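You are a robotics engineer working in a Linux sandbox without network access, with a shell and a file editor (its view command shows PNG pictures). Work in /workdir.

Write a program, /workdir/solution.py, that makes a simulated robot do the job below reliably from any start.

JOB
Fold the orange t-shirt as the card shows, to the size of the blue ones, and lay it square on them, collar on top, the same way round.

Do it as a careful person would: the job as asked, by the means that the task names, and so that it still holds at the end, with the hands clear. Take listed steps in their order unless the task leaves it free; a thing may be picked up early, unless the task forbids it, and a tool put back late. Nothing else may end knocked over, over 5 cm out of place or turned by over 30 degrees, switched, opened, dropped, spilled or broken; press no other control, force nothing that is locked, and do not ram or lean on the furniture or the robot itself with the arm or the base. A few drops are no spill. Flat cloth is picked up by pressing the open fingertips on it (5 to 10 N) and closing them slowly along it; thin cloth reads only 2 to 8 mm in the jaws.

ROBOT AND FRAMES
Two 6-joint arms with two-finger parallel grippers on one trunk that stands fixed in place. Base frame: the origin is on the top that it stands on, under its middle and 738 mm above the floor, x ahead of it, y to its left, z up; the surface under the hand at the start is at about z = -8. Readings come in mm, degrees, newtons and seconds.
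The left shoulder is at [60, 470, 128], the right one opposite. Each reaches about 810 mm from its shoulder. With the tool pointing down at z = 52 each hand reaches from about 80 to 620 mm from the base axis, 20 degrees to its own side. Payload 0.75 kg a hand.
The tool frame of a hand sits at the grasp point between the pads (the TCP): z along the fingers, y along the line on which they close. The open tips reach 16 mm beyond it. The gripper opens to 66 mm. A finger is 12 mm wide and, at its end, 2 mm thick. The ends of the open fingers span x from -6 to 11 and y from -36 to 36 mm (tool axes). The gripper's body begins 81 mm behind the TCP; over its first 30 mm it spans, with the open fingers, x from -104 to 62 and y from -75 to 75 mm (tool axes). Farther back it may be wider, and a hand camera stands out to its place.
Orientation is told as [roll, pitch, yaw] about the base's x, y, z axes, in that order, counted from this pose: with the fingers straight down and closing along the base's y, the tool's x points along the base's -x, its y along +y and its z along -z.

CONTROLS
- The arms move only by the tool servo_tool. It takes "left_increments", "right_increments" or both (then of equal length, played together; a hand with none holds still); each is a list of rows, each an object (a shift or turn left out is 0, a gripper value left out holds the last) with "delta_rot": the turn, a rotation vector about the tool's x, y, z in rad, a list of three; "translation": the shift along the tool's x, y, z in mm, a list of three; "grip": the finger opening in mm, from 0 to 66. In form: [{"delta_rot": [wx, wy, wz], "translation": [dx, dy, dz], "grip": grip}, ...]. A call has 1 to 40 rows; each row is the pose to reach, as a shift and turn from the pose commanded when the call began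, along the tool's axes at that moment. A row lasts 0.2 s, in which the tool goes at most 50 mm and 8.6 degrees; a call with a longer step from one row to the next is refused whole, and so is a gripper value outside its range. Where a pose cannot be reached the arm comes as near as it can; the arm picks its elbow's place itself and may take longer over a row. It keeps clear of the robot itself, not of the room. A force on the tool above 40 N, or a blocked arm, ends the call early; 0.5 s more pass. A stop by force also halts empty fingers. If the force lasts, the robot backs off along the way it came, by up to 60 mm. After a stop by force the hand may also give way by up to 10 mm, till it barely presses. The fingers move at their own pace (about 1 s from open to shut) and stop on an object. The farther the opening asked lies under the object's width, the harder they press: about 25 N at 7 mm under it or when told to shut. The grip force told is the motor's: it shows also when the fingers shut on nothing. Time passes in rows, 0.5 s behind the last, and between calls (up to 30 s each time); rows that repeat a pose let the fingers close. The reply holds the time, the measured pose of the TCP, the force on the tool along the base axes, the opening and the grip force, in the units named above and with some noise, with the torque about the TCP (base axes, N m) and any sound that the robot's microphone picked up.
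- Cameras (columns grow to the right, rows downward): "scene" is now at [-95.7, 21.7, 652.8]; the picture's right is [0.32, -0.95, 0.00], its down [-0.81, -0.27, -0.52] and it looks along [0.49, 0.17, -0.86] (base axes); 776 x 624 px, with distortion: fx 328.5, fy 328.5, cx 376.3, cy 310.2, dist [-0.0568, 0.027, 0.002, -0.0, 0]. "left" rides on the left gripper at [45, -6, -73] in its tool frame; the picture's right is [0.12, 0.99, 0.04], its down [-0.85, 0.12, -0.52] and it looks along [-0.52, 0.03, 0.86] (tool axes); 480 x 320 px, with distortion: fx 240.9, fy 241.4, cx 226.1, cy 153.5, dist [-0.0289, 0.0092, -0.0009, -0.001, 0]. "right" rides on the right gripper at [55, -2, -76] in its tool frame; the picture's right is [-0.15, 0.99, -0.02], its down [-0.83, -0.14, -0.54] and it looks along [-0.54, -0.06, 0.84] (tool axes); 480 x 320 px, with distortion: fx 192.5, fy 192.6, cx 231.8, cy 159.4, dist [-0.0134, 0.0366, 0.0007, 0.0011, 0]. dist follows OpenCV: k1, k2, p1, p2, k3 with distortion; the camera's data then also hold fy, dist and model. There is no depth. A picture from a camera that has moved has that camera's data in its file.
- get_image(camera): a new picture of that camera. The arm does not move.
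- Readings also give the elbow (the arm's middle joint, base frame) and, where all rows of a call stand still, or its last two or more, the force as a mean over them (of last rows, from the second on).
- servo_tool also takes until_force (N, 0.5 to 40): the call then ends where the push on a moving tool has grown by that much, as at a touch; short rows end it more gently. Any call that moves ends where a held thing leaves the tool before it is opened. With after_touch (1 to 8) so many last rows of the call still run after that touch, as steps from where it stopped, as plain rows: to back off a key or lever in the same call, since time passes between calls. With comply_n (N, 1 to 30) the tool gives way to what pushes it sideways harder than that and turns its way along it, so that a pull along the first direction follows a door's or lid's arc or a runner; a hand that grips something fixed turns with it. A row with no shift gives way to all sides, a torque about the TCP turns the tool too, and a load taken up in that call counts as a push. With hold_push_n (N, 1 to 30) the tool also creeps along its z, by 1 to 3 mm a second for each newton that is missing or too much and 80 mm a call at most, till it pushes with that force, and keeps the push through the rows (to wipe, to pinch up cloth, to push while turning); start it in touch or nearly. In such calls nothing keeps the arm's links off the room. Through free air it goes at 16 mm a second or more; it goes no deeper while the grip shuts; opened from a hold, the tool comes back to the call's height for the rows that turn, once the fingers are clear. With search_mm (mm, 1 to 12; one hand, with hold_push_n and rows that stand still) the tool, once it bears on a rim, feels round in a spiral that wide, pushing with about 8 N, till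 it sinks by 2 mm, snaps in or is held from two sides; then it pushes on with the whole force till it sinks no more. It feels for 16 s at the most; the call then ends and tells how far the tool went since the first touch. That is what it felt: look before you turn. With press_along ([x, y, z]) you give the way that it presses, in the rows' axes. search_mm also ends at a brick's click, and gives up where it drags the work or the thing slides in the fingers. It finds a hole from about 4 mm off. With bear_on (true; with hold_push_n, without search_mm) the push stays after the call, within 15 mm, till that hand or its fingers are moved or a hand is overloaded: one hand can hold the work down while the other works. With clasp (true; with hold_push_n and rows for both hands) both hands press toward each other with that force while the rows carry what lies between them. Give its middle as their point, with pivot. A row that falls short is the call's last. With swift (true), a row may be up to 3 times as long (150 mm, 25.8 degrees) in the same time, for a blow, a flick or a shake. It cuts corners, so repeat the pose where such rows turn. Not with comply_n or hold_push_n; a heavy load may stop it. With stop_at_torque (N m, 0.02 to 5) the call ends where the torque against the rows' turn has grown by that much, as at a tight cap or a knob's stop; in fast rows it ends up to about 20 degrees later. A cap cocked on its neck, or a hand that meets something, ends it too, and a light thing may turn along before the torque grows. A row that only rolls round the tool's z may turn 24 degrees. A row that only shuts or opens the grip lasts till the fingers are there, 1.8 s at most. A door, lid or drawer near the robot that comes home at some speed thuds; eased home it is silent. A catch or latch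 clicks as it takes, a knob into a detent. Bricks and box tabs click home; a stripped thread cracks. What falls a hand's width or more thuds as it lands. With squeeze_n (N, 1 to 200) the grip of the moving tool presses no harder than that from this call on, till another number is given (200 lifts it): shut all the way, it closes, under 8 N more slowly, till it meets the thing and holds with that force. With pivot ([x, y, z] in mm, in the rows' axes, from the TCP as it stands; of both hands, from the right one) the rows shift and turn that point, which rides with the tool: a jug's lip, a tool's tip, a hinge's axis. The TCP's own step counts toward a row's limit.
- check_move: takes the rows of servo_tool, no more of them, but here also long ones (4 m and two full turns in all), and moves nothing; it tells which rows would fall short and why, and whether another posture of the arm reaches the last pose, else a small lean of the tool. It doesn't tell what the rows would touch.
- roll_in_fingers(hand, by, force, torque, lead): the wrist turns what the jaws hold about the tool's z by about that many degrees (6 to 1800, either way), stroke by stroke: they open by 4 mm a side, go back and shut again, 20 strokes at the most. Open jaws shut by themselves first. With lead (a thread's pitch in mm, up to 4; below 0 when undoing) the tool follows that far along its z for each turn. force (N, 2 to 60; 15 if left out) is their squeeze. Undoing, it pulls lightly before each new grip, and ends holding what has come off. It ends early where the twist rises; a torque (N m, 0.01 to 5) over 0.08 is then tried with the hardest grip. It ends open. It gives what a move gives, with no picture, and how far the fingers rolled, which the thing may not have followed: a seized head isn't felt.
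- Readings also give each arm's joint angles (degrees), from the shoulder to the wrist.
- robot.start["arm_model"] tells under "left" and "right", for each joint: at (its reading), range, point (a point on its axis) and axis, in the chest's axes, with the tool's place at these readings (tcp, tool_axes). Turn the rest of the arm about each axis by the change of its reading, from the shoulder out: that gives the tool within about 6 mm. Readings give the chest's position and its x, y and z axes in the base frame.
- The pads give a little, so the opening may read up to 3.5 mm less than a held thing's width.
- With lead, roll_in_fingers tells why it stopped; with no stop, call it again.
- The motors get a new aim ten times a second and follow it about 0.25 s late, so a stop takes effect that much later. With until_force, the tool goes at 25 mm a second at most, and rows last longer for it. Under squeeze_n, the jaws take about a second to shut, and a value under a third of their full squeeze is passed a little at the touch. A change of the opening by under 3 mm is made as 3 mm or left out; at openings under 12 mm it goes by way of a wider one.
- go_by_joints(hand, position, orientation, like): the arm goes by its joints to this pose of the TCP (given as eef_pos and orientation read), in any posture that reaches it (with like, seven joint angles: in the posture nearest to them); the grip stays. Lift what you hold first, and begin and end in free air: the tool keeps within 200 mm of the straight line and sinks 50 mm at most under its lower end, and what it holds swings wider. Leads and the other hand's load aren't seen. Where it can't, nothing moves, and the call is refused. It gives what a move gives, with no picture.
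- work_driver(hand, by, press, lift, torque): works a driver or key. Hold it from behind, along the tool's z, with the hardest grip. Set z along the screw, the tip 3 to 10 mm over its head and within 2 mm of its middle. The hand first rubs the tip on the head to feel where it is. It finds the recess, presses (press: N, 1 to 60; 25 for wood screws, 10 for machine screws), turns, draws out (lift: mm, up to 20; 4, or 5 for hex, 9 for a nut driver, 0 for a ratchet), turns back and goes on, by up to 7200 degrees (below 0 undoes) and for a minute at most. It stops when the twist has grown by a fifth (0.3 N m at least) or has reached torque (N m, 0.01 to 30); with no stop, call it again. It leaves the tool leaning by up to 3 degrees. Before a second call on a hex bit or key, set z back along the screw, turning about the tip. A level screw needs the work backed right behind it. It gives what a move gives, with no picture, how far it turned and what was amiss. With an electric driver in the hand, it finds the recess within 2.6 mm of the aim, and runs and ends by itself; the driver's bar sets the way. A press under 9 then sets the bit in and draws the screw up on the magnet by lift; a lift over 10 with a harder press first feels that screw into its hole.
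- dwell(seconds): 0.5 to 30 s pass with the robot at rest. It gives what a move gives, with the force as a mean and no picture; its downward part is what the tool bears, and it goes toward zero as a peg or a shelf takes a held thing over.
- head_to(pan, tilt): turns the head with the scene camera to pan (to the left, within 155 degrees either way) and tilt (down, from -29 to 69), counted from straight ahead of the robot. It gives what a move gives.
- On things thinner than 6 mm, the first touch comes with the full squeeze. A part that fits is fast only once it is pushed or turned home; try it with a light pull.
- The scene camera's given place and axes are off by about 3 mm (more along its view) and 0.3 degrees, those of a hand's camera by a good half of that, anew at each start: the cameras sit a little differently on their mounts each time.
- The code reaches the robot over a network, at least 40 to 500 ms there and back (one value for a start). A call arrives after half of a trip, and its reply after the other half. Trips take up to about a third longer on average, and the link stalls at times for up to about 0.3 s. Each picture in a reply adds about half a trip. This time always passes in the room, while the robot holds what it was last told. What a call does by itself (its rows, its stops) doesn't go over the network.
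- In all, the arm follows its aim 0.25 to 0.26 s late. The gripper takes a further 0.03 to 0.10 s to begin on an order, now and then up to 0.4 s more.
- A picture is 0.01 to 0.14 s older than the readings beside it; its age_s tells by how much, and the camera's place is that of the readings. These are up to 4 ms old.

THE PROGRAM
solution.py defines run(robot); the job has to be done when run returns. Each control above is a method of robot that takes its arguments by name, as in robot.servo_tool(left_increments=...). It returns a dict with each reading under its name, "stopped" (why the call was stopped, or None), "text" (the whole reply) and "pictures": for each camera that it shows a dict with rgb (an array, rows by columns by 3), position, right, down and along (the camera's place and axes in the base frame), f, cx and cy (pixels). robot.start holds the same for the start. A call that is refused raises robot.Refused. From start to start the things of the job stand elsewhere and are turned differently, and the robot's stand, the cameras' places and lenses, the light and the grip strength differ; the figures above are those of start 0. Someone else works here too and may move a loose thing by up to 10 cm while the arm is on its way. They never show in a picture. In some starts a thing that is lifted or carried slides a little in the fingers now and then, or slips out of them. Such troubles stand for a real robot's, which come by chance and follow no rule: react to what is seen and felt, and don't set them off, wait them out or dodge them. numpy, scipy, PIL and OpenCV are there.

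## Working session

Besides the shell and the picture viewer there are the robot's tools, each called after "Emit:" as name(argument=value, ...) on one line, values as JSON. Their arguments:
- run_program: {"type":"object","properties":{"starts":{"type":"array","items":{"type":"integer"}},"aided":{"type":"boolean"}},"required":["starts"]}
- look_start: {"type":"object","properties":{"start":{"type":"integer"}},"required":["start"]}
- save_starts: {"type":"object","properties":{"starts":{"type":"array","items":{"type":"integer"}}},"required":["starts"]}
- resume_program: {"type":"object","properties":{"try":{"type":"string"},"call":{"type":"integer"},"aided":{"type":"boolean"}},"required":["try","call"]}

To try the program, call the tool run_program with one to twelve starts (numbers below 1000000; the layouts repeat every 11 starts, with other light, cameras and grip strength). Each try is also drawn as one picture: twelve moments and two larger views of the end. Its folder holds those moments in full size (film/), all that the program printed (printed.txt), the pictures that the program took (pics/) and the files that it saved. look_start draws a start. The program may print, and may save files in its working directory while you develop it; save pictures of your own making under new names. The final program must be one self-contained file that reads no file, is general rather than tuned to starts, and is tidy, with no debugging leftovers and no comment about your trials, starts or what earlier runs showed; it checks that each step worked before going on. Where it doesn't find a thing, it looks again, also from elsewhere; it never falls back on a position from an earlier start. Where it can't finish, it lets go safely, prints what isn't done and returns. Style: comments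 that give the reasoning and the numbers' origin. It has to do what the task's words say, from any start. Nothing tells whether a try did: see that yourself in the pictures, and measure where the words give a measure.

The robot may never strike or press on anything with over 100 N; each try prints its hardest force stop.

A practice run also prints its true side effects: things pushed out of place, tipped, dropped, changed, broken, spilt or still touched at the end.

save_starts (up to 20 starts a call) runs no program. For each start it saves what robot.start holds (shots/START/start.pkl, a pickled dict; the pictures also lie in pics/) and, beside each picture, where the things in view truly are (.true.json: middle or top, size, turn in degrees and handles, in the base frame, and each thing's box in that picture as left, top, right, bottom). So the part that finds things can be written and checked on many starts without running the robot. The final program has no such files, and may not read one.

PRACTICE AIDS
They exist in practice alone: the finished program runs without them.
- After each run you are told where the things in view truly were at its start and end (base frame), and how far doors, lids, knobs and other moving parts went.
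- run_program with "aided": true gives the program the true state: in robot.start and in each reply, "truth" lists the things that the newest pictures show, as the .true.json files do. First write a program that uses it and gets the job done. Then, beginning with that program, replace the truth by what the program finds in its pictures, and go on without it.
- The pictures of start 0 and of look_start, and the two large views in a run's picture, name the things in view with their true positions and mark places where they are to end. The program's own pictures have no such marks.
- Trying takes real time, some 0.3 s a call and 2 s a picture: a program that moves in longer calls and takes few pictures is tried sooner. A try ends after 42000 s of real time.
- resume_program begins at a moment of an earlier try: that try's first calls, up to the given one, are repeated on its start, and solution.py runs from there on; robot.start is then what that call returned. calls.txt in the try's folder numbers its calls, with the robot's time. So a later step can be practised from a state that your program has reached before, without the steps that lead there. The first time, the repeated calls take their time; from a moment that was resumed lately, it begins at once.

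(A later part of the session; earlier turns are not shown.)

```bash
cd /workdir; cat solution.py | sed -n 1,520p
```

```text
"""Folds the orange t-shirt as the card shows and lays it square on the blue ones.

The card's steps: 1 face down, spread flat; 2 sides and sleeves in; 3 hem up to
the collar; 4 turn it over, collar on top.  Each is checked in a picture of the
scene camera, and each grip by the opening of the jaws.  The pile is slid out of
the way for the work and is back in its place at the end.
"""

import itertools
from collections import namedtuple
from contextlib import suppress

import cv2
import numpy as np
from scipy import ndimage
from scipy.spatial import cKDTree
from scipy.spatial.transform import Rotation

# ---------------------------------------------------------------------------
# Geometry.  Lengths are in mm and angles in degrees, in the base frame.
# ---------------------------------------------------------------------------


def unit(v):
    v = np.asarray(v, float)
    return v / max(np.linalg.norm(v), 1e-9)


def dist(a, b):
    return np.linalg.norm(np.asarray(a, float) - b, axis=-1)


def heading(v):
    return np.degrees(np.arctan2(v[1], v[0]))


def toward(angle):
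    return np.array([np.cos(np.radians(angle)), np.sin(np.radians(angle))])


def left_of(v):
    return np.array([-v[1], v[0]], float)


def wrap(angle, period=360):
    return (angle + period / 2) % period - period / 2


def at(xy, z):
    return np.array([xy[0], xy[1], z], float)


class Frame:
    """Level axes of a shirt: u runs along its middle toward the collar, v to the left of that."""

    def __init__(self, origin, along):
        self.origin, self.along = np.asarray(origin, float), unit(along)
        self.across = left_of(self.along)

    def place(self, u, v):
        return self.origin + u * self.along + v * self.across

    def local(self, points):
        return (points - self.origin) @ self.along, (points - self.origin) @ self.across


class Trouble(Exception):
    """A step did not work; the caller lets go, looks again and goes on from what it sees."""


class Slip(Trouble):
    """The robot stopped because cloth left the fingers."""


class Overload(Trouble):
    """The robot stopped because the force on a hand passed its limit."""

    @property
    def hand(self):
        return "left" if "(left hand)" in str(self) else "right"


# ---------------------------------------------------------------------------
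# The arms.  A hand's aim is [x, y, z, yaw, lean x, lean y, opening]: the point
# between the fingertips, the turn about the vertical, and the way and angle in
# which the fingers point off the vertical.
# ---------------------------------------------------------------------------

HANDS = ("left", "right")
SIDE = {"left": 1, "right": -1}
OTHER = {"left": "right", "right": "left"}
SHOULDER = {hand: np.array([60.0, 470.0 * SIDE[hand], 128.0]) for hand in HANDS}
UPPER_ARM, FOREARM, WRIST = 305.9, 300.0, 200.0    # distances of the joint points in arm_model
TIP = 16.0                                         # the fingertips reach this far beyond the TCP
DOWN = np.diag([-1.0, 1.0, -1.0])                  # the tool's axes at orientation [0, 0, 0]
MARGIN = 20.0                                      # the robot itself keeps about 15 mm between its parts
MAST_RADIUS = 30.0                                 # the trunk, as the scene camera shows it
# Balls (x, y, z in tool axes from the TCP, radius) that cover fingers, rail, cameras and wrist.
HAND_BALLS = np.array([[0, -25, -10, 14], [0, 25, -10, 14], [0, -35, -55, 20], [0, 35, -55, 20],
                       [0, -52, -105, 30], [0, 0, -105, 32], [0, 52, -105, 30], [50, 0, -78, 20],
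                       [-45, 0, -115, 30], [-78, 0, -110, 32], [0, 0, -150, 40], [0, 0, -200, 40]], float)


def tool_turn(aim):
    return Rotation.from_rotvec([aim[5], -aim[4], 0.0], degrees=True) * Rotation.from_euler("z", aim[3], degrees=True)


def aim_of(tip, turn, yaw, opening):
    """The aim with this turn of the tool; of its equal yaws, the one nearest to the given one."""
    fingers = turn.apply([0.0, 0.0, -1.0])
    lean = unit(fingers[:2]) * np.degrees(np.arccos(np.clip(-fingers[2], -1, 1)))
    upright = Rotation.from_rotvec([-lean[1], lean[0], 0.0], degrees=True) * turn
    return np.array([*tip, yaw + wrap(heading(upright.apply([1.0, 0.0, 0.0])) - yaw), *lean, opening])


def pitched(aim, lean):
    """The aim turned as a whole about a level line through the fingertips."""
    return aim_of(aim[:3], Rotation.from_rotvec([lean[1], -lean[0], 0.0], degrees=True) * tool_turn(aim), aim[3], aim[6])


def tool_axes(aim):
    return tool_turn(aim).as_matrix() @ DOWN


def tool_pose(aim):
    axes = tool_axes(aim)
    return aim[:3] - TIP * axes[:, 2], axes


def outward(hand, point):
    """The level direction in which the arm points when its hand is at this point."""
    return unit(np.asarray(point, float)[:2] - SHOULDER[hand][:2])


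def elbow(hand, aim):
    """Where the elbow is for this aim, or None if a joint would come within about 5 degrees of its end."""
    axes = tool_axes(aim)
    wrist = aim[:3] - (WRIST + TIP) * axes[:, 2] - SHOULDER[hand]
    out, span = np.hypot(wrist[0], wrist[1]), np.linalg.norm(wrist)
    # A nearly straight elbow shows its friction as a force of 25 N, so it is kept for when leaning does not suffice.
    if not (out > 70 and 130 < span < min(560 + 1.3 * np.hypot(aim[4], aim[5]), UPPER_ARM + FOREARM - 11)):
        return None
    slope = np.arctan2(out, wrist[2]) - np.arccos((UPPER_ARM**2 + span**2 - FOREARM**2) / (2 * UPPER_ARM * span))
    joint = UPPER_ARM * at(np.sin(slope) * wrist[:2] / out, np.cos(slope))
    forearm = (wrist - joint) / FOREARM
    hinge = unit(np.cross(forearm, axes[:, 2]))
    bend, roll = np.degrees(np.arccos(np.clip([forearm @ axes[:, 2], hinge[:2] @ left_of(wrist[:2] / out)], -1, 1)))
    twist = heading([hinge @ axes[:, 1], np.cross(axes[:, 1], hinge) @ axes[:, 2]])
    twist += 360 * round((aim[3] - heading(wrist) - twist) / 360)    # the yaw counts whole turns too
    # A nearly straight wrist is avoided too: the forearm would have to spin there.
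    if np.degrees(slope) < 78 and 7 + roll / 11 < bend < 121 and roll < 80 and abs(twist) < 168:
        return SHOULDER[hand] + joint
    return None


def within_reach(hand, aim):
    """The aim with the least extra lean that the arm needs to get there, or None."""
    out = outward(hand, aim)
    for extra in sorted(range(-60, 100, 2), key=abs):
        leant = aim.copy()
        leant[4:6] += extra * out
        if elbow(hand, leant) is not None:
            return leant
    return None


def balls(hand, aim):
    """Balls in the base frame that cover this hand and its forearm."""
    tcp, axes = tool_pose(aim)
    centres = tcp + HAND_BALLS[:, :3] @ axes.T
    forearm = np.linspace(centres[-1], elbow(hand, aim), 7)[1:]
    return np.vstack([np.column_stack([centres, HAND_BALLS[:, 3]]), np.column_stack([forearm, np.full(6, 35.0)])])


def gap(a, b):
    return (dist(a[:, None, :3], b[None, :, :3]) - a[:, None, 3] - b[None, :, 3]).min()


def mast_gap(a):
    return (np.hypot(a[:, 0], a[:, 1]) - a[:, 3]).min() - MAST_RADIUS


def give(hand, point):
    """mm by which the soft arm yields to 1 N from below; it grows with the square of the lever."""
    return dist(point[:2], SHOULDER[hand][:2]) ** 2 / 4.8e5


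class Arms:
    """Moves both hands through absolute aims and keeps track of the commanded poses."""

    def __init__(self, robot):
        self.robot = robot
        self.reply = robot.start
        self.aim = {hand: self.measured(hand) for hand in HANDS}
        self.unsure = set(HANDS)    # hands whose commanded pose is known only as well as it is measured

    def opening(self, hand):
        return self.reply[hand + "_opening"]

    def measured(self, hand):
        turn = Rotation.from_euler("xyz", self.reply[hand + "_orientation"], degrees=True)
        tip = np.array(self.reply[hand + "_eef_pos"]) + turn.apply([0.0, 0.0, -TIP])
        return aim_of(tip, turn, heading(outward(hand, tip)), np.clip(self.opening(hand), 0, 66))

    def jump(self, hand, aim):
        """Goes to an aim by the joints, which also makes the commanded pose exactly known."""
        tcp, axes = tool_pose(aim)
        angles = Rotation.from_matrix(axes @ DOWN).as_euler("xyz", degrees=True)
        self.reply = self.robot.go_by_joints(hand=hand, position=tcp.tolist(), orientation=angles.tolist())
        self.aim[hand][:6] = (self.measured(hand) if self.reply["stopped"] else aim)[:6]
        if not self.reply["stopped"]:
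            self.unsure.discard(hand)

    def go(self, *legs, **options):
        """Plays legs one after the other.  A leg maps hands to aims and may give "step"
        (mm a row at most) and "rows" (so many at least); an empty leg waits for one row."""
        hands = [hand for hand in HANDS if any(hand in leg for leg in legs)]
        rows = [{hand: self.aim[hand] for hand in hands}]
        for leg in legs:
            rows += self._rows(rows[-1], leg, 3 if options.get("swift") else 1)
        for first in range(1, len(rows), 40):
            self._play(rows[first:first + 40], options)

    def can_follow(self, hand, aims):
        """Whether one hand can go on through these aims without a joint reaching its end or meeting the trunk."""
        rows = [{hand: self.aim[hand]}]
        try:
            for aim in aims:
                rows += self._rows(rows[-1], {hand: aim, "step": 25}, 1)
        except Trouble:
            return False
        return min(mast_gap(balls(hand, row[hand])) for row in rows[1:]) > MARGIN

    @staticmethod
    def _rows(start, leg, haste):
        def reach(hand, aim):
            leant = within_reach(hand, np.array(aim, float))
            if leant is None:
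                raise Trouble(f"the {hand} hand cannot reach {np.round(aim[:3])}")
            return leant

        def stride(a, b):
            # A row may shift by 50 mm and turn by 8.6 degrees.
            (p, r), (q, s) = tool_pose(a), tool_pose(b)
            turn = np.degrees(Rotation.from_matrix(r.T @ s).magnitude())
            return max(dist(p, q) / leg.get("step", 48 * haste), turn / (8.3 * haste))

        end = {hand: reach(hand, leg.get(hand, aim)) for hand, aim in start.items()}
        count = max(leg.get("rows", 1), *(int(np.ceil(stride(start[hand], end[hand]))) for hand in start))
        for count in (count + more for more in (0, 1, 2, 4, 7, 12, 20)):
            rows = [{hand: reach(hand, aim + (end[hand] - aim) * k / count) for hand, aim in start.items()}
                    for k in range(1, count + 1)]
            if all(stride(a[hand], b[hand]) <= 1 for a, b in zip([start] + rows, rows) for hand in start):
                return rows
        raise Trouble("there is no smooth way for the hands")

    def _play(self, rows, options):
        increments = {}
        for hand in rows[0]:
            origin, axes = tool_pose(self.aim[hand])
            increments[hand + "_increments"] = [
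                {"translation": (axes.T @ (tool_pose(row[hand])[0] - origin)).tolist(),
                 "delta_rot": Rotation.from_matrix(axes.T @ tool_axes(row[hand])).as_rotvec().tolist(),
                 "grip": float(np.clip(row[hand][6], 0, 66))} for row in rows]
        self.reply = self.robot.servo_tool(**increments, **options)
        for hand, aim in rows[-1].items():
            self.aim[hand] = aim.copy()
        if self.reply["stopped"] or "out of reach" in self.reply["text"]:
            # After a stop the robot takes the measured pose as the commanded one.
            for hand in HANDS:
                self.aim[hand][:6] = self.measured(hand)[:6]
                self.unsure.add(hand)
            why = self.reply["stopped"] or "an arm fell short of its aim"
            raise (Slip if "left the tool" in why else Overload if "the force on the tool" in why else Trouble)(why)


def changed(aim, to=None, by=(0, 0, 0), z=None, yaw=None, lean=None, grip=None):
    """A copy of an aim with some of its parts replaced."""
    aim = np.array(aim, float)
    if to is not None:
        aim[:len(to)] = to
    for where, value in ((2, z), (3, yaw), (slice(4, 6), lean), (6, grip)):
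        if value is not None:
            aim[where] = value
    aim[:3] += by
    return aim


# ---------------------------------------------------------------------------
# Seeing.  Pictures are redrawn as maps of a level plane, 1 mm a pixel, with x
# upward and y to the left.
# ---------------------------------------------------------------------------

MAP_X, MAP_Y = 660, 620        # the far and the left border of a map
MAP_SHAPE = (720, 1240)
PILE_HEIGHT = 40.0             # two folded shirts
COLLAR_POINTS = 14.0           # so far they stand out of a folded shirt, of the blue ones too
# Half the outline of the open shirt as the scene camera shows it, as (u, v) from the middle of the hem:
# corner of the hem, armpit, the sleeve's two corners, shoulder, point and middle of the collar.
HALF_PATTERN = np.array([(0, 153), (250, 150), (247, 192), (335, 235), (392, 135), (428, 51), (419, 0)], float)


def project(picture, points):
    """The pixels at which a camera sees points of the base frame."""
    rays = np.asarray(points, float) - picture["position"]
    depth = np.maximum(rays @ picture["along"], 1.0)
    x, y = rays @ picture["right"] / depth, rays @ picture["down"] / depth
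    k1, k2, p1, p2, k3 = picture["dist"]
    r2 = x * x + y * y
    radial = 1 + r2 * (k1 + r2 * (k2 + r2 * k3))
    return np.stack([picture["cx"] + picture["f"] * (x * radial + 2 * p1 * x * y + p2 * (r2 + 2 * x * x)),
                     picture["cy"] + picture["fy"] * (y * radial + 2 * p2 * x * y + p1 * (r2 + 2 * y * y))], -1)


def plane_view(picture, corner, shape, z):
    """What a picture shows of the plane at height z, from its far left corner on; black outside the picture."""
    rows, columns = np.indices(shape)
    pixels = project(picture, np.stack([corner[0] - rows, corner[1] - columns, np.full(shape, z)], -1))
    pixels = pixels.astype(np.float32)
    rgb = cv2.remap(picture["rgb"].astype(np.float32), pixels[..., 0], pixels[..., 1], cv2.INTER_LINEAR)
    return cv2.GaussianBlur(rgb, (0, 0), 1)


def table_colour(rgb, share):
    """The colour of the whitest share of a view: the white table's, in this camera and light."""
    sample = rgb[::5, ::5].reshape(-1, 3).astype(np.float32)
    light = sample.min(1)
    return np.maximum(np.median(sample[light >= np.quantile(light, 1 - share)], 0), 1)


def level_map(picture, z):
    """The scene camera's map of the plane at height z, with the colours scaled so that the table is (1, 1, 1)."""
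    rgb = plane_view(picture, (MAP_X, MAP_Y), MAP_SHAPE, z)
    return rgb / table_colour(rgb[MAP_X - 520:MAP_X - 60, MAP_Y - 360:MAP_Y + 360], 0.4)


def places(mask):
    """Base-frame x and y of a mask's pixels."""
    return np.column_stack([MAP_X - rows, MAP_Y - columns]).astype(float)


def value_at(image, points):
    points = np.asarray(points, float)
    rows = np.clip(np.round(MAP_X - points[..., 0]).astype(int), 0, MAP_SHAPE[0] - 1)
    columns = np.clip(np.round(MAP_Y - points[..., 1]).astype(int), 0, MAP_SHAPE[1] - 1)
    return image[rows, columns]


def disc(radius):
    return cv2.getStructuringElement(cv2.MORPH_ELLIPSE, (2 * radius + 1, 2 * radius + 1))


def bridged(mask, radius):
    """The mask with its gaps closed that a disc of this radius does not pass, and what they lead to filled."""
    wide = ndimage.binary_fill_holes(cv2.dilate(mask.astype(np.uint8), disc(radius)))
    return cv2.erode(wide.astype(np.uint8), disc(radius)) > 0


def largest(mask):
    """The largest patch of a mask, with its holes filled."""
    mask = cv2.morphologyEx(mask.astype(np.uint8), cv2.MORPH_OPEN, disc(2))
    count, labels, stats, _ = cv2.connectedComponentsWithStats(mask)
    if count < 2:
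        return np.zeros(mask.shape, bool)
    return ndimage.binary_fill_holes(labels == 1 + stats[1:, cv2.CC_STAT_AREA].argmax())


def outline(mask):
    """Points 10 mm apart round a patch, and the heading of the outward normal at each."""
    contour = max(cv2.findContours(mask.astype(np.uint8), cv2.RETR_EXTERNAL, cv2.CHAIN_APPROX_NONE)[0], key=len)
    points = ndimage.gaussian_filter1d([MAP_X, MAP_Y] - contour[:, 0, ::-1].astype(float), 4, axis=0, mode="wrap")
    steps = np.roll(points, -1, 0) - points
    run = np.cumsum(np.linalg.norm(steps, axis=1))
    picks = np.searchsorted(run, np.arange(0, run[-1], 10))
    return points[picks], heading(steps[picks].T) - 90


def glare(channel):
    """1 where a colour channel may be cut off at the table's level, as it is in an overexposed picture."""
    return np.clip((channel - 0.88) / 0.08, 0, 1)


def is_orange(colours):
    # The cloth's blue is about a quarter of its red; the table's, also in the cloth's warm shadow, over 3/4.
    red, green, blue = np.moveaxis(colours, -1, 0)
    return (blue < (0.58 + 0.14 * glare(red)) * red) & (green < (0.84 + 0.2 * glare(red)) * red) & (red > 0.13)


def is_blue(colours):
    red, green, blue = np.moveaxis(colours, -1, 0)
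    return (red < 0.75 * blue) & (green < (0.92 + 0.1 * glare(blue)) * blue) & (blue > 0.24)


class Shirt:
    """What one picture shows of the orange shirt, taken to lie at height z.  Once it is folded, the white
    print may come up to its edge; a bridge of some mm then parts that from the white table."""

    def __init__(self, picture, z, bridge=0):
        self.picture, self.z = picture, z
        self.colours = level_map(picture, z)
        self.orange = is_orange(self.colours)
        self.mask = bridged(largest(self.orange), bridge)
        self.points = places(self.mask)
        self.area = len(self.points)
        self.distance = cv2.distanceTransform((~self.mask).astype(np.uint8), cv2.DIST_L2, 5)

    def pointing(self, tip):
        """The direction in which the cloth ends at this point of its border."""
        return unit(tip - self.points[dist(self.points, tip) < 45].mean(0))

    def farthest(self, direction, near=None, radius=50):
        """The cloth's outermost point in a direction, if wanted among those that are near a place."""
        away = np.zeros(self.area) if near is None else dist(self.points, near)
        points = self.points[away < away.min() + radius]
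        reach = points @ unit(direction)
        return points[reach > reach.max() - 2].mean(0)

    def white_print(self):
        """The points of the white print on the front, about 5000 mm2 in all, that are in view.
        It is measured against the cloth round it, since both may hang in the shade."""
        red, green, blue = np.moveaxis(self.colours, -1, 0)
        least = np.minimum(np.median(self.colours[self.mask][::7], 0) * [1, 1.1, 2.2], 0.85)
        return places(largest(self.mask & (blue > least[2]) & (green > least[1]) & (blue > 0.5 * red)))


def hand_camera_shift(picture, shirt, point, z):
    """By how much a hand's own camera sees the cloth round a point shifted against the scene camera's map;
    None if the two disagree.  The hand's camera shares the errors of its arm's readings, so they drop out."""
    half, search = 45, 24
    view = plane_view(picture, point + half, (2 * half + 1,) * 2, z) / table_colour(picture["rgb"], 0.1)
    cloth = is_orange(view)
    table = ~cloth & (view.mean(2) > 0.4)    # the black fingers count as neither
    weights = (cloth.astype(np.float32) - table) * np.exp(-((np.indices(cloth.shape) - half) ** 2).sum(0) / 1200)
    steps = np.moveaxis(half + search - np.indices((2 * (half + search) + 1,) * 2), 0, -1)
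    mapped = 2 * value_at(shirt.orange, point + steps).astype(np.float32) - 1
    agreement = cv2.matchTemplate(mapped, weights.astype(np.float32), cv2.TM_CCORR) / max(abs(weights).sum(), 1)
    shifts = np.moveaxis(np.indices(agreement.shape) - search, 0, -1)
    # Along a straight edge all shifts fit alike; the smallest is taken.
    best = np.unravel_index(np.argmax(agreement - (shifts**2).sum(2) / 6000), agreement.shape)
    return shifts[best].astype(float) if agreement[best] > 0.7 else None


def border(stations, values, low, high):
    """The greatest value in each 4 mm wide strip of stations between low and high."""
    count = max(1, int((high - low) // 4))
    inside = (stations >= low) & (stations < low + 4 * count - 1e-6)
    tops = np.full(count, values.min())
    np.maximum.at(tops, ((stations[inside] - low) // 4).astype(int), values[inside])
    return tops


def hand_camera_depth(picture, point, inward, depth, z):
    """The shift that takes a point to this depth inside the cloth's edge, as a hand's own camera sees it; None
    if the edge is not about there.  The camera looks along the edge, so the cloth's thickness does not matter."""
    view = plane_view(picture, point + 70, (141, 141), z) / table_colour(picture["rgb"], 0.1)
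    u, v = Frame(point, -inward).local(point + 70 - np.argwhere(largest(is_orange(view))))
    lacking = depth - np.median(border(v, u, -10, 10)) if len(u) else np.inf
    return lacking * inward if abs(lacking) < 28 else None


class Oblong(Frame):
    """The rectangle that a folded shirt's edges follow; the origin is the middle of the edge opposite the collar."""

    def __init__(self, points, along, by_sides=True):
        super().__init__(points.mean(0), along)
        for _ in range(3):
            u, v = self.local(points)
            left, right = (border(u, side * v, 0.65 * u.min(), 0.65 * u.max()) for side in (1, -1))
            bottom, top = (np.median(border(v, side * u, 0.7 * v.min(), 0.7 * v.max())) for side in (-1, 1))
            slope = np.polyfit(4 * np.arange(len(left)), (left - right) / 2, 1)[0] if by_sides else 0
            super().__init__(self.place((top - bottom) / 2, np.median(left - right) / 2),
                             self.along + slope * self.across)
        self.points, self.middle = points, self.origin
        self.resize(top + bottom, np.median(left + right))

    def resize(self, length, width):
        self.length, self.width = length, width
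        self.origin = self.middle - length / 2 * self.along


def squared(mask, angle):
    """The oblong of a nearly square patch, turned as all four of its edges are, within 45 degrees of an angle."""
    mean = np.angle(np.exp(4j * np.radians(outline(mask)[1] - angle)).sum(), deg=True) / 4
    return Oblong(places(mask), toward(angle + mean), by_sides=False)


def pile_patch(picture, table, stacked):
    """What the pile covers of the map, bare or with the orange shirt on it.  The rounded edges of the top blue
    shirt are widest about 26 mm above the table; under the orange one, mostly the lower blue one shows."""
    if not stacked:
        return largest(is_blue(level_map(picture, table + 26)))
    both = is_blue(level_map(picture, table + 20)) | is_orange(level_map(picture, table + PILE_HEIGHT + 14))
    return largest(bridged(both, 12))


def find_pile(picture, table):
    """The top blue shirt, or None."""
    mask = pile_patch(picture, table, False)
    points = places(mask)
    if len(points) < 25000:    # it covers about 37000 mm2
        return None
    box = cv2.boxPoints(cv2.minAreaRect(points.astype(np.float32)))
    along = unit(max(box[1] - box[0], box[2] - box[1], key=np.linalg.norm))
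    # The collar is the only narrow dark band on it.
    light = cv2.GaussianBlur(level_map(picture, table + 26).sum(2), (0, 0), 2)
    shade = cv2.morphologyEx(light, cv2.MORPH_BLACKHAT, disc(14))
    shade[ndimage.distance_transform_edt(mask) < 14] = 0
    collar = places(shade >= np.sort(shade[mask])[-1000]).mean(0)
    return Oblong(points, along * np.sign((collar - points.mean(0)) @ along))


def find_stack(picture, table, angle):
    """The pile with the orange shirt on it, whose heading is about angle, or None."""
    mask = pile_patch(picture, table, True)
    return squared(mask, angle) if mask.sum() > 25000 else None


def collar(u, v):
    """The middle (u, v) of the collar's edge.  Its two points, 104 mm apart, stand out from the line of the
```

```bash
cd /workdir; cat solution.py | sed -n 520,1080p
```

```text
    """The middle (u, v) of the collar's edge.  Its two points, 104 mm apart, stand out from the line of the
    shoulders.  So may a pleat, hence the pull to the middle."""
    top = np.maximum(border(v, u, -120, 120), u.max() - 60)
    peaks = np.minimum(np.subtract(*(ndimage.gaussian_filter1d(top, blur, mode="nearest") for blur in (1, 4))), 2.5)
    offsets = np.arange(-34, 35, 4)
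    return np.median(top[22:38]), offsets[np.argmax(peaks[8:26] + peaks[34:52] - (offsets / 14) ** 2)]


class Spread(Frame):
    """The shirt lying open, hem toward the robot; the origin is the middle of the hem."""

    def __init__(self, shirt):
        body = Oblong(shirt.points[shirt.points[:, 0] < shirt.points[:, 0].min() + 240], [1, 0])
        self.width = body.width
        self.length, neck = collar(*body.local(shirt.points))
        super().__init__(body.origin, body.place(self.length, neck) - body.origin)
        v = self.local(shirt.points)[1]
        self.sleeve = min(v.max(), -v.min())    # how far the shorter sleeve reaches from the middle
        marks = [(8, 0), (8, 75), (10, 143), (80, 150), (160, 150), (240, 150), (320, 150), (380, 135), (405, 85)]
        self.missing = value_at(shirt.distance, [self.place(u, side * v) for u, v in marks for side in (1, -1)]).max()


def pattern_scores():
    """How well an outline point with its normal speaks for a pose of the pattern, over a 4 mm, 5 degree grid.
    Cloth that lies folded or rumpled may fall short of the pattern, but it cannot reach beyond it."""
    inside = np.zeros((260, 260), np.uint8)
    corners = np.vstack([HALF_PATTERN, HALF_PATTERN[-2::-1] * [1, -1]]) - [216, 0]
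    cv2.fillPoly(inside, [np.round(corners[:, ::-1] / 4 + 130).astype(np.int32)], 1)
    beyond = 4 * (ndimage.distance_transform_edt(1 - inside) - np.maximum(ndimage.distance_transform_edt(inside) - 1, 0))
    normals = heading(np.gradient(ndimage.gaussian_filter(beyond, 1.5)))
    aligned = np.exp(-(wrap(normals[..., None] - 5 * np.arange(72)) / 22) ** 2)
    near = np.exp(-(beyond / np.where(beyond < 0, 16, 9)) ** 2)
    penalty = np.clip((beyond - 6) / 12, 0, 4)
    penalty[138:176, 64:197] *= 0.2    # the sleeves may lie drawn out further
    return (near[..., None] * aligned - penalty[..., None]).astype(np.float32)


# Two corners of the cloth, the left one first as seen from outside their edge, and how far they miss the pattern's.
Corners = namedtuple("Corners", "left right miss")


class Pattern(Frame):
    """The pose of the open shirt's outline that best fits the cloth, also where a part of it is folded over."""
    scores = pattern_scores()

    def __init__(self, shirt):
        (points, normals), middle = outline(shirt.mask), shirt.points.mean(0)
        shifts = np.array(list(itertools.product(range(-24, 25, 2), repeat=2)))
        fits = []
        for angle in range(0, 360, 5):
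            cells = np.round(np.column_stack(Frame(middle, toward(angle)).local(points)) / 4).astype(int)
            cells = np.clip(cells + 130 + shifts[:, None], 0, 259)
            sums = self.scores[cells[..., 0], cells[..., 1], np.round((normals - angle) / 5).astype(int) % 72].sum(1)
            fits.append((sums.max(), angle, shifts[sums.argmax()]))
        self.score, angle, shift = max(fits)
        super().__init__(Frame(middle, toward(angle)).place(*(-4 * shift - [216, 0])), toward(angle))
        self.hem = self.corners(shirt, HALF_PATTERN[0], (-1, 1), 40)
        self.shoulders = self.corners(shirt, HALF_PATTERN[4], (1, 0.45), 18)
        white = shirt.white_print()    # it shows elsewhere than on the chest where a flap of a face-down shirt is turned up
        self.face_up = len(white) > 300 and dist(white.mean(0), self.place(270, 0)) < 70

    def corners(self, shirt, point, out, radius):
        """The cloth's outermost points near a point of the pattern and near its mirror image."""
        aims = {side: self.place(point[0], side * point[1]) for side in (-out[0], out[0])}
        found = [shirt.farthest(out[0] * self.along + side * out[1] * self.across, aim, radius) for side, aim in aims.items()]
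        return Corners(*found, value_at(shirt.distance, list(aims.values())).max())


# ---------------------------------------------------------------------------
# Handling cloth: the moves that all steps of the job are made of.
# ---------------------------------------------------------------------------

TRAVEL_Z = 115.0    # fingertips at this height pass over the heap and the pile
HEAD_TILT = 54      # so the scene camera shows the whole table
FRICTION = 4.0      # N that a sinking hand reads in free air
MOVED = 120.0       # someone may move a thing by 100 mm; what shows further off is another thing
RUN_UP = 16.0       # the outer finger of a scoop comes down this far outside the cloth

# Where the fingertips meet on the cloth and how they get there.  In a scoop the inner finger pins
# the cloth down at that point, and the outer one comes along the table in the direction of closing.
# For that the hand is tilted by so many degrees as the cloth raises the inner finger.
Grip = namedtuple("Grip", "point closing opening scoop tilt")


def corner_grip(shirt, tip, depth=14, opening=44):
    """The fingers straddle a corner and pleat up all its layers.  The less cloth
    stands out beyond the grip, the less can stay folded over when it is laid down."""
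    out = shirt.pointing(tip)
    return Grip(tip - depth * out, left_of(out), opening, False, 0)


def edge_grip(edge, inward, depth, tilt=2):
    """The fingers take an edge by its two faces, which leaves no pleat in it."""
    return Grip(edge + depth * inward, inward, depth + RUN_UP, True, tilt)


def opened(aim, grip):
    """The aim from which the open fingers close on a grip."""
    line = left_of(toward(aim[3]))
    inward = grip.scoop * line * np.sign(line @ grip.closing)
    return changed(aim, by=at(-inward * grip.opening / 2, 0), lean=aim[4:6] + grip.tilt * inward, grip=grip.opening)


def postures(hand, grip, z):
    """Ways to take a grip, as (cost, aim, balls), the best first.  Only a lean about the closing line keeps
    the fingertips level; beyond 32 degrees the hand's camera or motor comes too near the table."""
    arm, found = heading(outward(hand, grip.point)), []
    # A corner can be pleated up from any direction; a scoop has to cross its edge.
    slack = 45 if grip.scoop else 90
    for off, flip, lean in itertools.product(range(-slack, slack + 1, 15), (90, -90), range(-32, 33, 8)):
        yaw = arm + wrap(heading(grip.closing) + off + flip - arm)
        aim = np.array([*grip.point, z, yaw, *(lean * toward(yaw)), 0.0])
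        # At the end of its reach the hand has to make do with half of a scoop's tilt.
        tests = (changed((aim + opened(aim, grip)) / 2, by=[0, 0, -5]), changed(aim, by=[0, 0, 15]), aim)
        if abs(yaw - arm) < 125 and all(elbow(hand, test) is not None for test in tests):
            body = balls(hand, aim)
            if mast_gap(body) > MARGIN:
                found.append((abs(off) + 0.6 * abs(lean) + 0.1 * abs(yaw - arm), aim, body))
    return sorted(found, key=lambda way: way[0])


def best_postures(ways):
    """Of each hand's postures, the aims of the cheapest pair in which the hands clear each other, or None."""
    for left, right in sorted(itertools.product(*ways), key=lambda pair: pair[0][0] + pair[1][0])[:4000]:
        if gap(left[2], right[2]) > MARGIN:
            return {"left": left[1], "right": right[1]}
    return None


def lowest_corner(aim):
    """How far a corner of the tilted fingertips lies below the point between them; the pads give a little."""
    x, y, _ = tool_axes(aim)[2]
    return 0.8 * max(6 * x, -11 * x) + aim[6] / 2 * max(abs(y) - np.sin(np.radians(5)), 0)


def parked(hand):
    """An aim beside the work, out of the scene camera's way."""
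    return np.array([300.0, 440.0 * SIDE[hand], 230.0, 0.0, 0.0, 0.0, 50.0])


def clear_of_mast(hand, aim):
    """The aim, leant so far that the hand's body stays off the trunk."""
    for extra in range(0, 45, 2):
        leant = within_reach(hand, changed(aim, lean=aim[4:6] - extra * unit(aim[:2])))
        if leant is not None and mast_gap(balls(hand, leant)) > MARGIN:
            return leant
    raise Trouble(f"the {hand} hand cannot get to {np.round(aim[:3])}")


def apart(aims):
    """The aims, with two hands leant away from each other as far as their bodies need."""
    if len(aims) == 1:
        return aims
    for extra in range(0, 60, 4):
        leant = {hand: clear_of_mast(hand, changed(aim, lean=aim[4:6] + extra * unit(aims[OTHER[hand]][:2] - aim[:2])))
                 for hand, aim in aims.items()}
        if gap(*(balls(hand, aim) for hand, aim in leant.items())) > MARGIN:
            return leant
    raise Trouble("the hands would be in each other's way")


def facing(hand, point, z, inward, opening, lean=29):
    """The aim of one of two hands that work close together: the fingers close across the line between
    the hands and point inward along it, which keeps the hands' bodies apart."""
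    yaw = wrap(heading(inward) + 90 * SIDE[hand]) - 90 * SIDE[hand]
    return np.array([*point, z, yaw, *(lean * inward), opening])


class Handling:
    def __init__(self, robot):
        self.robot = robot
        self.arms = Arms(robot)
        self.table = 0.0    # height of the table
        self.floor = {hand: 0.0 for hand in HANDS}    # the same, as each arm reads it
        self.pile = None    # the blue shirts, as last seen
        self.misses = {hand: 0 for hand in HANDS}     # how many pinches in a row have come up empty

    def picture(self, camera="scene"):
        return self.robot.get_image(camera=camera)["pictures"][camera]

    def search(self, find, name):
        """What a function finds in a new picture; if it finds nothing, the head looks again from other angles."""
        found = find(self.picture())
        for pan in (35, -35, 0):
            if found is None:
                self.robot.head_to(pan=pan, tilt=HEAD_TILT)
                found = find(self.picture())
                self.robot.head_to(pan=0, tilt=HEAD_TILT)
        if found is None:
            raise Trouble(f"{name} is not in view")
        return found

    def look(self, height=4, bridge=0):
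        """The shirt as it lies now, its border taken to be this far above the table."""
        def find(picture):
            shirt = Shirt(picture, self.table + height, bridge)
            return shirt if shirt.area > 8000 else None    # even as a heap it covers over 15000 mm2

        return self.search(find, "the orange shirt")

    def travel(self, aims):
        """Takes empty hands up and through free air; by the joints where a straight way would twist an arm too far."""
        arms = self.arms
        rise = {hand: changed(arms.aim[hand], z=TRAVEL_Z) for hand in aims if arms.aim[hand][2] < TRAVEL_Z - 30}
        smooth = {hand: aim for hand, aim in aims.items() if arms.can_follow(hand, [rise.get(hand, arms.aim[hand]), aim])}
        if rise or smooth:
            arms.go(rise, smooth)
        for hand, aim in aims.items():
            if hand in arms.unsure or hand not in smooth:
                arms.jump(hand, clear_of_mast(hand, aim))

    def park(self, hands=HANDS):
        self.travel({hand: parked(hand) for hand in hands})

    def recover(self):
        """Sets down what the hands hold and parks them."""
        arms = self.arms
        try:
            high = [hand for hand in HANDS if self.holds(hand) and arms.aim[hand][2] > 100]
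            if high:
                self.park([hand for hand in HANDS if hand not in high])
                arms.go(apart({hand: self.carried(hand, at(arms.aim[hand], 80)) for hand in high}))
            self.let_go([hand for hand in HANDS if dist(arms.aim[hand][:3], parked(hand)[:3]) > 40])
            self.park()
        except (Trouble, self.robot.Refused):
            # Backing off along the fingers needs no knowledge of the pose.
            rows = [{"translation": [0, 0, -back], "grip": 40} for back in (2, 4, 30, 60)]
            self.robot.servo_tool(left_increments=rows, right_increments=rows)
            for hand in HANDS:
                arms.aim[hand][6] = 40
                arms.jump(hand, parked(hand))

    def attempt(self, step, *arguments, tries=3):
        """Does a step that begins with a new look; if it goes wrong, lets go and does it again."""
        for tries_left in reversed(range(tries)):
            try:
                return step(*arguments)
            except (Trouble, self.robot.Refused) as trouble:
                self.recover()
                if not tries_left:
                    raise Trouble(str(trouble)) from trouble

    def hover(self, aims, above=32):
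        """Brings the hands over their aims.  Returns the aims, shifted against what the soft joints miss."""
        arms = self.arms
        arms.go(apart({hand: clear_of_mast(hand, changed(aim, z=max(TRAVEL_Z, aim[2] + 70))) for hand, aim in aims.items()}),
                {hand: clear_of_mast(hand, changed(aim, by=[0, 0, above])) for hand, aim in aims.items()})
        misses = {hand: aim[:2] - arms.measured(hand)[:2] for hand, aim in aims.items()}
        if max(np.linalg.norm(miss) for miss in misses.values()) > 25:
            arms.unsure.update(aims)
            raise Trouble("a hand did not get to its place")
        return {hand: changed(aim, by=at(0.7 * misses[hand], 0)) for hand, aim in aims.items()}

    def press(self, aims, force):
        """Sets hovering hands down at about these aims, till they press with this force.
        Returns by how much each aim was raised for that."""
        arms = self.arms

        def leg(above, step):
            return {**{hand: changed(aim, by=[0, 0, raised[hand] + above]) for hand, aim in aims.items()}, "step": step}

        raised = {hand: arms.aim[hand][2] - arms.measured(hand)[2] - force * give(hand, aim) for hand, aim in aims.items()}
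        approach = [leg(7.5, 25)]
        for _ in range(5):
            try:
                arms.go(*approach, leg(0, 4))
            except Overload as stop:
                raised[stop.hand] = raised.get(stop.hand, 0) + 4
            else:
                lacking = {hand: force + FRICTION - arms.reply[hand + "_ft_force"][2] for hand in aims}
                for hand, aim in aims.items():    # cloth and pads yield by a further 0.15 mm a newton
                    raised[hand] -= lacking[hand] * give(hand, aim) + 0.15 * max(lacking[hand], 0)
                if max(lacking.values()) < 5:
                    break
            approach = []
        return raised

    def correction(self, hand, shirt, grip, sweep):
        """From a grip on the scene camera's map to where the hovering hand's own camera sees it."""
        picture, z = self.picture(hand), shirt.z - self.table + self.floor[hand]
        if np.linalg.norm(self.span()) > 140:
            shift = hand_camera_shift(picture, shirt, grip.point - sweep, z)
        else:    # hands so close lean apart, and their slanting cameras tell only how deep the grip is
< truncated lines 284-303 >
...ps, lift=30, aims=None):
        """Pinches up cloth from the table with one hand or both.  Returns the hand cameras' corrections."""
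        aims = aims or self.stances(grips)
        if aims is None:
            raise Trouble("the cloth is out of reach there")
        thickness = shirt.z - self.table
        # A hand truly leans by up to 6 degrees from its reading, so after a miss it tries another tilt.
        starts = {hand: opened(aims[hand], grip._replace(tilt=grip.tilt + (0, 5, -2)[self.misses[hand] % 3]))
                  for hand, grip in grips.items()}
        sweeps = {hand: (aims[hand] - start)[:2] for hand, start in starts.items()}
        starts = self.hover(starts, thickness + 30)
        if thickness > 5:    # folded cloth is taken by a straight edge, along which the hands' cameras see no shift
            self.check_unmoved(shirt)
        shifts = {hand: self.correction(hand, shirt, grip, sweeps[hand]) for hand, grip in grips.items()}

        def closing(share, height):
            """The aims with the fingers so far shut, at this height above the cloth."""
            legs = {}
            for hand, aim in starts.items():
                aim = changed(aim, grip=(1 - share) * aim[6])
                # Once the outer finger is under a thick edge, the hand rises with it.
                rise = height + raised[hand] + lowest_corner(aim) + 0.2 * (thickness - 4) * max(share - 0.2, 0)
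                shift = at(shifts[hand] + share * sweeps[hand], rise)
                legs[hand] = clear_of_mast(hand, changed(aim, by=shift))
            return legs

        raised = {hand: 0.4 * thickness for hand in HANDS}    # what is left of it under a fingertip
        for hand, more in self.press(closing(0, 0), 11).items():
            raised[hand] += more
        for stops_left in (3, 2, 1, 0):
            lifting = [closing(1, 0), closing(1, 0.5), closing(1, 1.5), closing(1, 3), {**closing(1, lift), "rows": 2}]
            try:
                # At their full squeeze the closing fingers jolt the arm into a stop on force.
                self.arms.go(closing(0, 0), closing(0.2, 0), closing(0.5, -0.5), closing(0.8, -0.5), *lifting, squeeze_n=20)
            except Slip:    # also told when a pleat collapses between the fingers
                self.arms.go(*lifting)
            except Overload as stop:
                if not stops_left:
                    raise
                raised[stop.hand] += 2
                continue
            break
        self.misses.update({hand: 0 if self.holds(hand) else self.misses[hand] + 1 for hand in grips})
        self.check_hold(grips)
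        return shifts

    def holds(self, hand):
        return self.arms.aim[hand][6] == 0 and self.arms.opening(hand) >= 1    # cloth reads 2 mm or more, empty jaws 0

    def check_hold(self, hands):
        for hand in hands:
            if not self.holds(hand):
                raise Trouble(f"the {hand} hand holds nothing")

    def let_go(self, hands, away=None, opening=30):
        """Opens, draws the fingers off the cloth and parks."""
        if not hands:
            return
        aims = {hand: self.arms.aim[hand] for hand in hands}
        away = away or {hand: np.zeros(2) for hand in hands}
        self.arms.go(*[{hand: changed(aim, by=at(share * away[hand], rise), grip=opening) for hand, aim in aims.items()}
                       for share, rise in ((0, 1.5), (0.2, 3), (0.6, 6), (1, 30), (1, 78))])
        self.park(hands)

    def carried(self, hand, point, turn=0.0, lean=0.0):
        """The aim that takes a holding hand to a point, as upright as it can be, turned as far as its wrist allows."""
        arm = heading(outward(hand, point))
        yaw = arm + np.clip(self.arms.aim[hand][3] + turn - arm, -160, 160)
        return clear_of_mast(hand, changed(self.arms.aim[hand], to=point, yaw=yaw, lean=lean))

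    def tilted(self, hand, point, lean, turn=0.0, ground=0.0):
        """Like carried, with as much of a lean as keeps the hand's body above the ground."""
        for share in np.linspace(1, 0, 11):
            aim = self.carried(hand, point, turn, share * lean)
            body = balls(hand, aim)[4:]
            if (body[:, 2] - body[:, 3]).min() > self.floor[hand] + ground + 18:
                break
        return aim

    def span(self):
        """From the right hand's aim to the left one's."""
        return self.arms.aim["left"][:2] - self.arms.aim["right"][:2]

    def pair(self, middle, z, width, angle=90.0):
        """Aims for both hands, the left one lying from the right one in the direction angle."""
        turn = wrap(angle - heading(self.span()))
        return apart({hand: self.carried(hand, at(middle + SIDE[hand] * width / 2 * toward(angle), self.floor[hand] + z),
                                         turn) for hand in HANDS})

    def lift_pair(self, middle, z, angle=90.0):
        """Lifts what both hands hold, then swings them round each other at a constant distance."""
        start = (self.arms.aim["left"][:3] + self.arms.aim["right"][:3]) / 2
        width, first = dist(self.arms.aim["left"][:3], self.arms.aim["right"][:3]), heading(self.span())
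        self.arms.go(*[self.pair(start[:2] + share * (middle - start[:2]), start[2] + rise * (z - start[2]),
                                 width, first + share * wrap(angle - first))
                       for share, rise in ((0.15, 0.4), (0.55, 0.8), (1, 1))])
        self.check_hold(HANDS)

    def stretch(self, limit):
        """Draws the hands apart till the cloth holds the soft arms back.  Returns their distance then."""
        arms, lags = self.arms, []
        while True:
            width = np.linalg.norm(self.span())
            reached = dist(arms.measured("left")[:2], arms.measured("right")[:2])
            lags.append(width - reached)
            # Friction alone leaves the hands up to about 14 mm short.
            if lags[-1] > max(min(lags), 12) + 9 or width >= limit - 1:
                return reached
            step = at(unit(self.span()) * min(20, (limit - width) / 2), 0)
            arms.go({hand: changed(arms.aim[hand], by=SIDE[hand] * step) for hand in HANDS})


# ---------------------------------------------------------------------------
# Sliding the pile.  Only the middle of the table is within reach of both hands,
# and both the folding and the laying need it.  So the pile is slid aside, then
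# to the middle, and at last, with the shirt on it, back to where it stood.
# ---------------------------------------------------------------------------

MM_PER_DEGREE = 2.5    # a corner of the pile is 140 mm from its middle
# A thing that slides on a table turns by d / r^2 per mm, where the force passes its middle by d.
GYRATION = 75.0        # that r for the pile: the mean radius of its underside

# A push on the side whose inward normal has the heading face, at a point of the pile, which shifts and turns
# the pile so much; all in the pile's axes, from its middle.
Push = namedtuple("Push", "face contact shift turn")


def possible_pushes(pile):
    """Pushes in which the pile follows two fingertips without slipping."""
    pushes = []
    for face, slant, lever in itertools.product((0, 90, 180, 270), range(-28, 29, 7), range(-36, 37, 6)):
        depth, half = np.roll([pile.length, pile.width], face // 90) / 2
        aside = -(lever + depth * toward(slant)[1]) / toward(slant)[0]
        for length in range(20, 360, 15):
            turn = np.degrees(lever * length / GYRATION**2)
            if abs(aside) < half - 48 and abs(turn) < 55:    # both fingers stay off the corners
                pushes.append(Push(face, aside * toward(face + 90) - depth * toward(face),
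                                   length * toward(face + slant + turn / 2), turn))
    return pushes


def pushed(pile, push, share):
    """The pile's axes, from its middle, after a share of a push."""
    start = Frame(pile.middle, pile.along)
    return Frame(start.place(*(share * push.shift)), toward(heading(pile.along) + share * push.turn))


def still_to_go(frame, goal):
    return np.array([*frame.local(goal.origin), MM_PER_DEGREE * wrap(heading(goal.along) - heading(frame.along))])


def trespass(points):
    """By how much points come too near the trunk's foot, the arms' base plates or the table's far edge."""
    x, y = points.T
    return max((60 - np.hypot(x, y)).max(), np.minimum(185 - x, abs(y) - 350).max(), x.max() - 530, 0)


class Pushing(Handling):
    home = None        # where the pile has to end, from its middle
    stacked = False    # whether the orange shirt lies on it
    turned = None      # by how much a push has turned it since it was last seen; None if there was no push

    def see_pile(self):
        """Finds the pile anew.  If someone has moved it from its place before the robot did, that is its place now."""
        before = self.pile
        if self.stacked:
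            angle = heading(before.along) + (self.turned or 0)
            self.pile = self.search(lambda picture: find_stack(picture, self.table, angle), "the pile")
        else:
            self.pile = self.search(lambda picture: find_pile(picture, self.table), "the pile")
        if before is not None:    # its size is best seen before it is touched
            self.pile.resize(before.length, before.width)
        if before is None or (self.turned is None and dist(before.middle, self.home.origin) < 1):
            self.home = Frame(self.pile.middle, self.pile.along)
        self.turned = None

    def check_pile_unmoved(self, stacked=False):
        """The hands may hide a part of the pile, but nothing of it may show beside where it was."""
        away = cKDTree(self.pile.points).query(places(pile_patch(self.picture(), self.table, stacked))[::10])[0]
        if np.count_nonzero((away > 15) & (away < MOVED)) > 60:
            raise Trouble("the pile is not where it was seen")

    def push_aims(self, push, hand, lean):
        """A hand's aims for a push, from 25 mm short of the pile on; None if its arm cannot follow them."""
        aims, yaw = [], heading(self.pile.along) + push.face
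        arm = heading(outward(hand, pushed(self.pile, push, 0.5).place(*push.contact)))
        yaw = arm + wrap(yaw + push.turn / 2 - arm, 180) - push.turn / 2
        # The soft pile yields by 6 mm.  The tips stay below the lowest shirt's middle, or they would ride up on it.
        for share, ahead, height in ((0, -25, 10), (0, 2, 10), (1 / 3, 6, 5), (2 / 3, 6, 5), (1, 6, 5)):
            z = self.floor[hand] + height + 0.2 * lean    # a leaning finger's corner is that much lower
            frame = pushed(self.pile, push, share)
            normal = toward(heading(frame.along) + push.face)
            aims.append(np.array([*(frame.place(*push.contact) + ahead * normal), z,
                                  yaw + share * push.turn, *(lean * normal), 66.0]))
            if elbow(hand, aims[-1]) is None:
                return None
        return aims if all(mast_gap(balls(hand, aim)) > MARGIN for aim in aims) else None

    def plan_push(self, goal):
        """The push that gets the pile nearest to a goal, or to where one more push would get it there."""
        pile, pushes = self.pile, possible_pushes(self.pile)
        effects = np.array([[*push.shift, MM_PER_DEGREE * push.turn] for push in pushes])
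        rests = np.array([still_to_go(pushed(pile, push, 1), goal) for push in pushes])
        costs = (cKDTree(np.vstack([effects, np.zeros(3)])).query(rests)[0] + 0.6 * np.linalg.norm(rests, axis=1)
                 + 0.03 * np.linalg.norm(effects, axis=1))
        rim = [(u * pile.length / 2, v * pile.width / 2) for u, v in itertools.product((-1, 0, 1), repeat=2)]

        def nearness(frame, points):
            return trespass(np.array([frame.place(*point) for point in points]))

        allowed = 5 + max(nearness(frame, rim) for frame in (Frame(pile.middle, pile.along), goal))
        for push in (pushes[index] for index in np.argsort(costs)[:1500]):
            fingers = [push.contact - 25 * toward(push.face) + side * 35 * toward(push.face + 90) for side in (1, -1)]
            if all(nearness(pushed(pile, push, share), rim + fingers) <= allowed for share in (0, 0.35, 0.7, 1)):
                # The fingers lean forward, so that they touch only the lowest shirt.
                for lean, hand in itertools.product((22, 30, 14), HANDS):
                    aims = self.push_aims(push, hand, lean)
                    if aims:
                        return push, hand, aims
        raise Trouble("no hand can push the pile that way")

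    def sweep(self, hand, aims, turn):
        """Takes a hand along aims that move the pile, and makes up on the way for what the soft arm sags and trails."""
        self.travel({hand: changed(aims[0], z=TRAVEL_Z)})
        self.check_pile_unmoved(self.stacked)
        self.turned = turn
        lag = np.array([0, 0, 4.0])
        for index, aim in enumerate(aims):
            self.arms.go({hand: changed(aim, by=lag), "step": 35})
            lag = np.clip(lag + [0.6, 0.6, 1] * (aim - self.arms.measured(hand))[:3],
                          [-12, -12, -2 if index else 4], [12, 12, 20])
        self.arms.go(*[{hand: changed(self.arms.aim[hand], by=at(-aims[-1][4:6], rise))} for rise in (15, 90)])
        self.park([hand])

    def push_pile(self, goal):
        push, hand, aims = self.plan_push(goal)
        self.sweep(hand, aims, push.turn)

    def drag_pile(self, goal):
        """Draws the bare pile along an arc, by two fingertips pressed lightly into its top."""
        pile, hand = self.pile, HANDS[self.side > 0]
        way, turn = goal.origin - pile.middle, wrap(heading(goal.along) - heading(pile.along))
        if abs(turn) > 0.35 * np.linalg.norm(way) + 8:    # twisted on the spot, the shirts would shift on each other
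            way, turn = way + [0, -120 * self.side], turn / 2
        start = toward(heading(way) - turn / 2)
        lever = np.clip(GYRATION**2 * np.radians(turn) / max(np.linalg.norm(way), 1), -45, 45)
        spot = 15 * start - lever * left_of(start)
        arm = heading(outward(hand, pile.middle + way / 2))
        yaw = arm + wrap(heading(way) - arm, 180) - turn / 2
        aims = []
        for share in np.linspace(0, 1, 3 + int(np.linalg.norm(way) / 90)):
            chord = share * np.linalg.norm(way) * np.sinc(share * turn / 360) / np.sinc(turn / 360)
            point = (pile.middle + chord * toward(heading(start) + share * turn / 2)
                     + np.linalg.norm(spot) * toward(heading(spot) + share * turn))
            aims.append(clear_of_mast(hand, np.array([*point, self.floor[hand] + 22, yaw + share * turn, 0, 0, 66])))
        self.sweep(hand, aims, turn)

    def slide_pile(self, goal, arrived):
        """Slides the pile toward a goal until a function of the shift and turn still to go says that it has arrived."""
```

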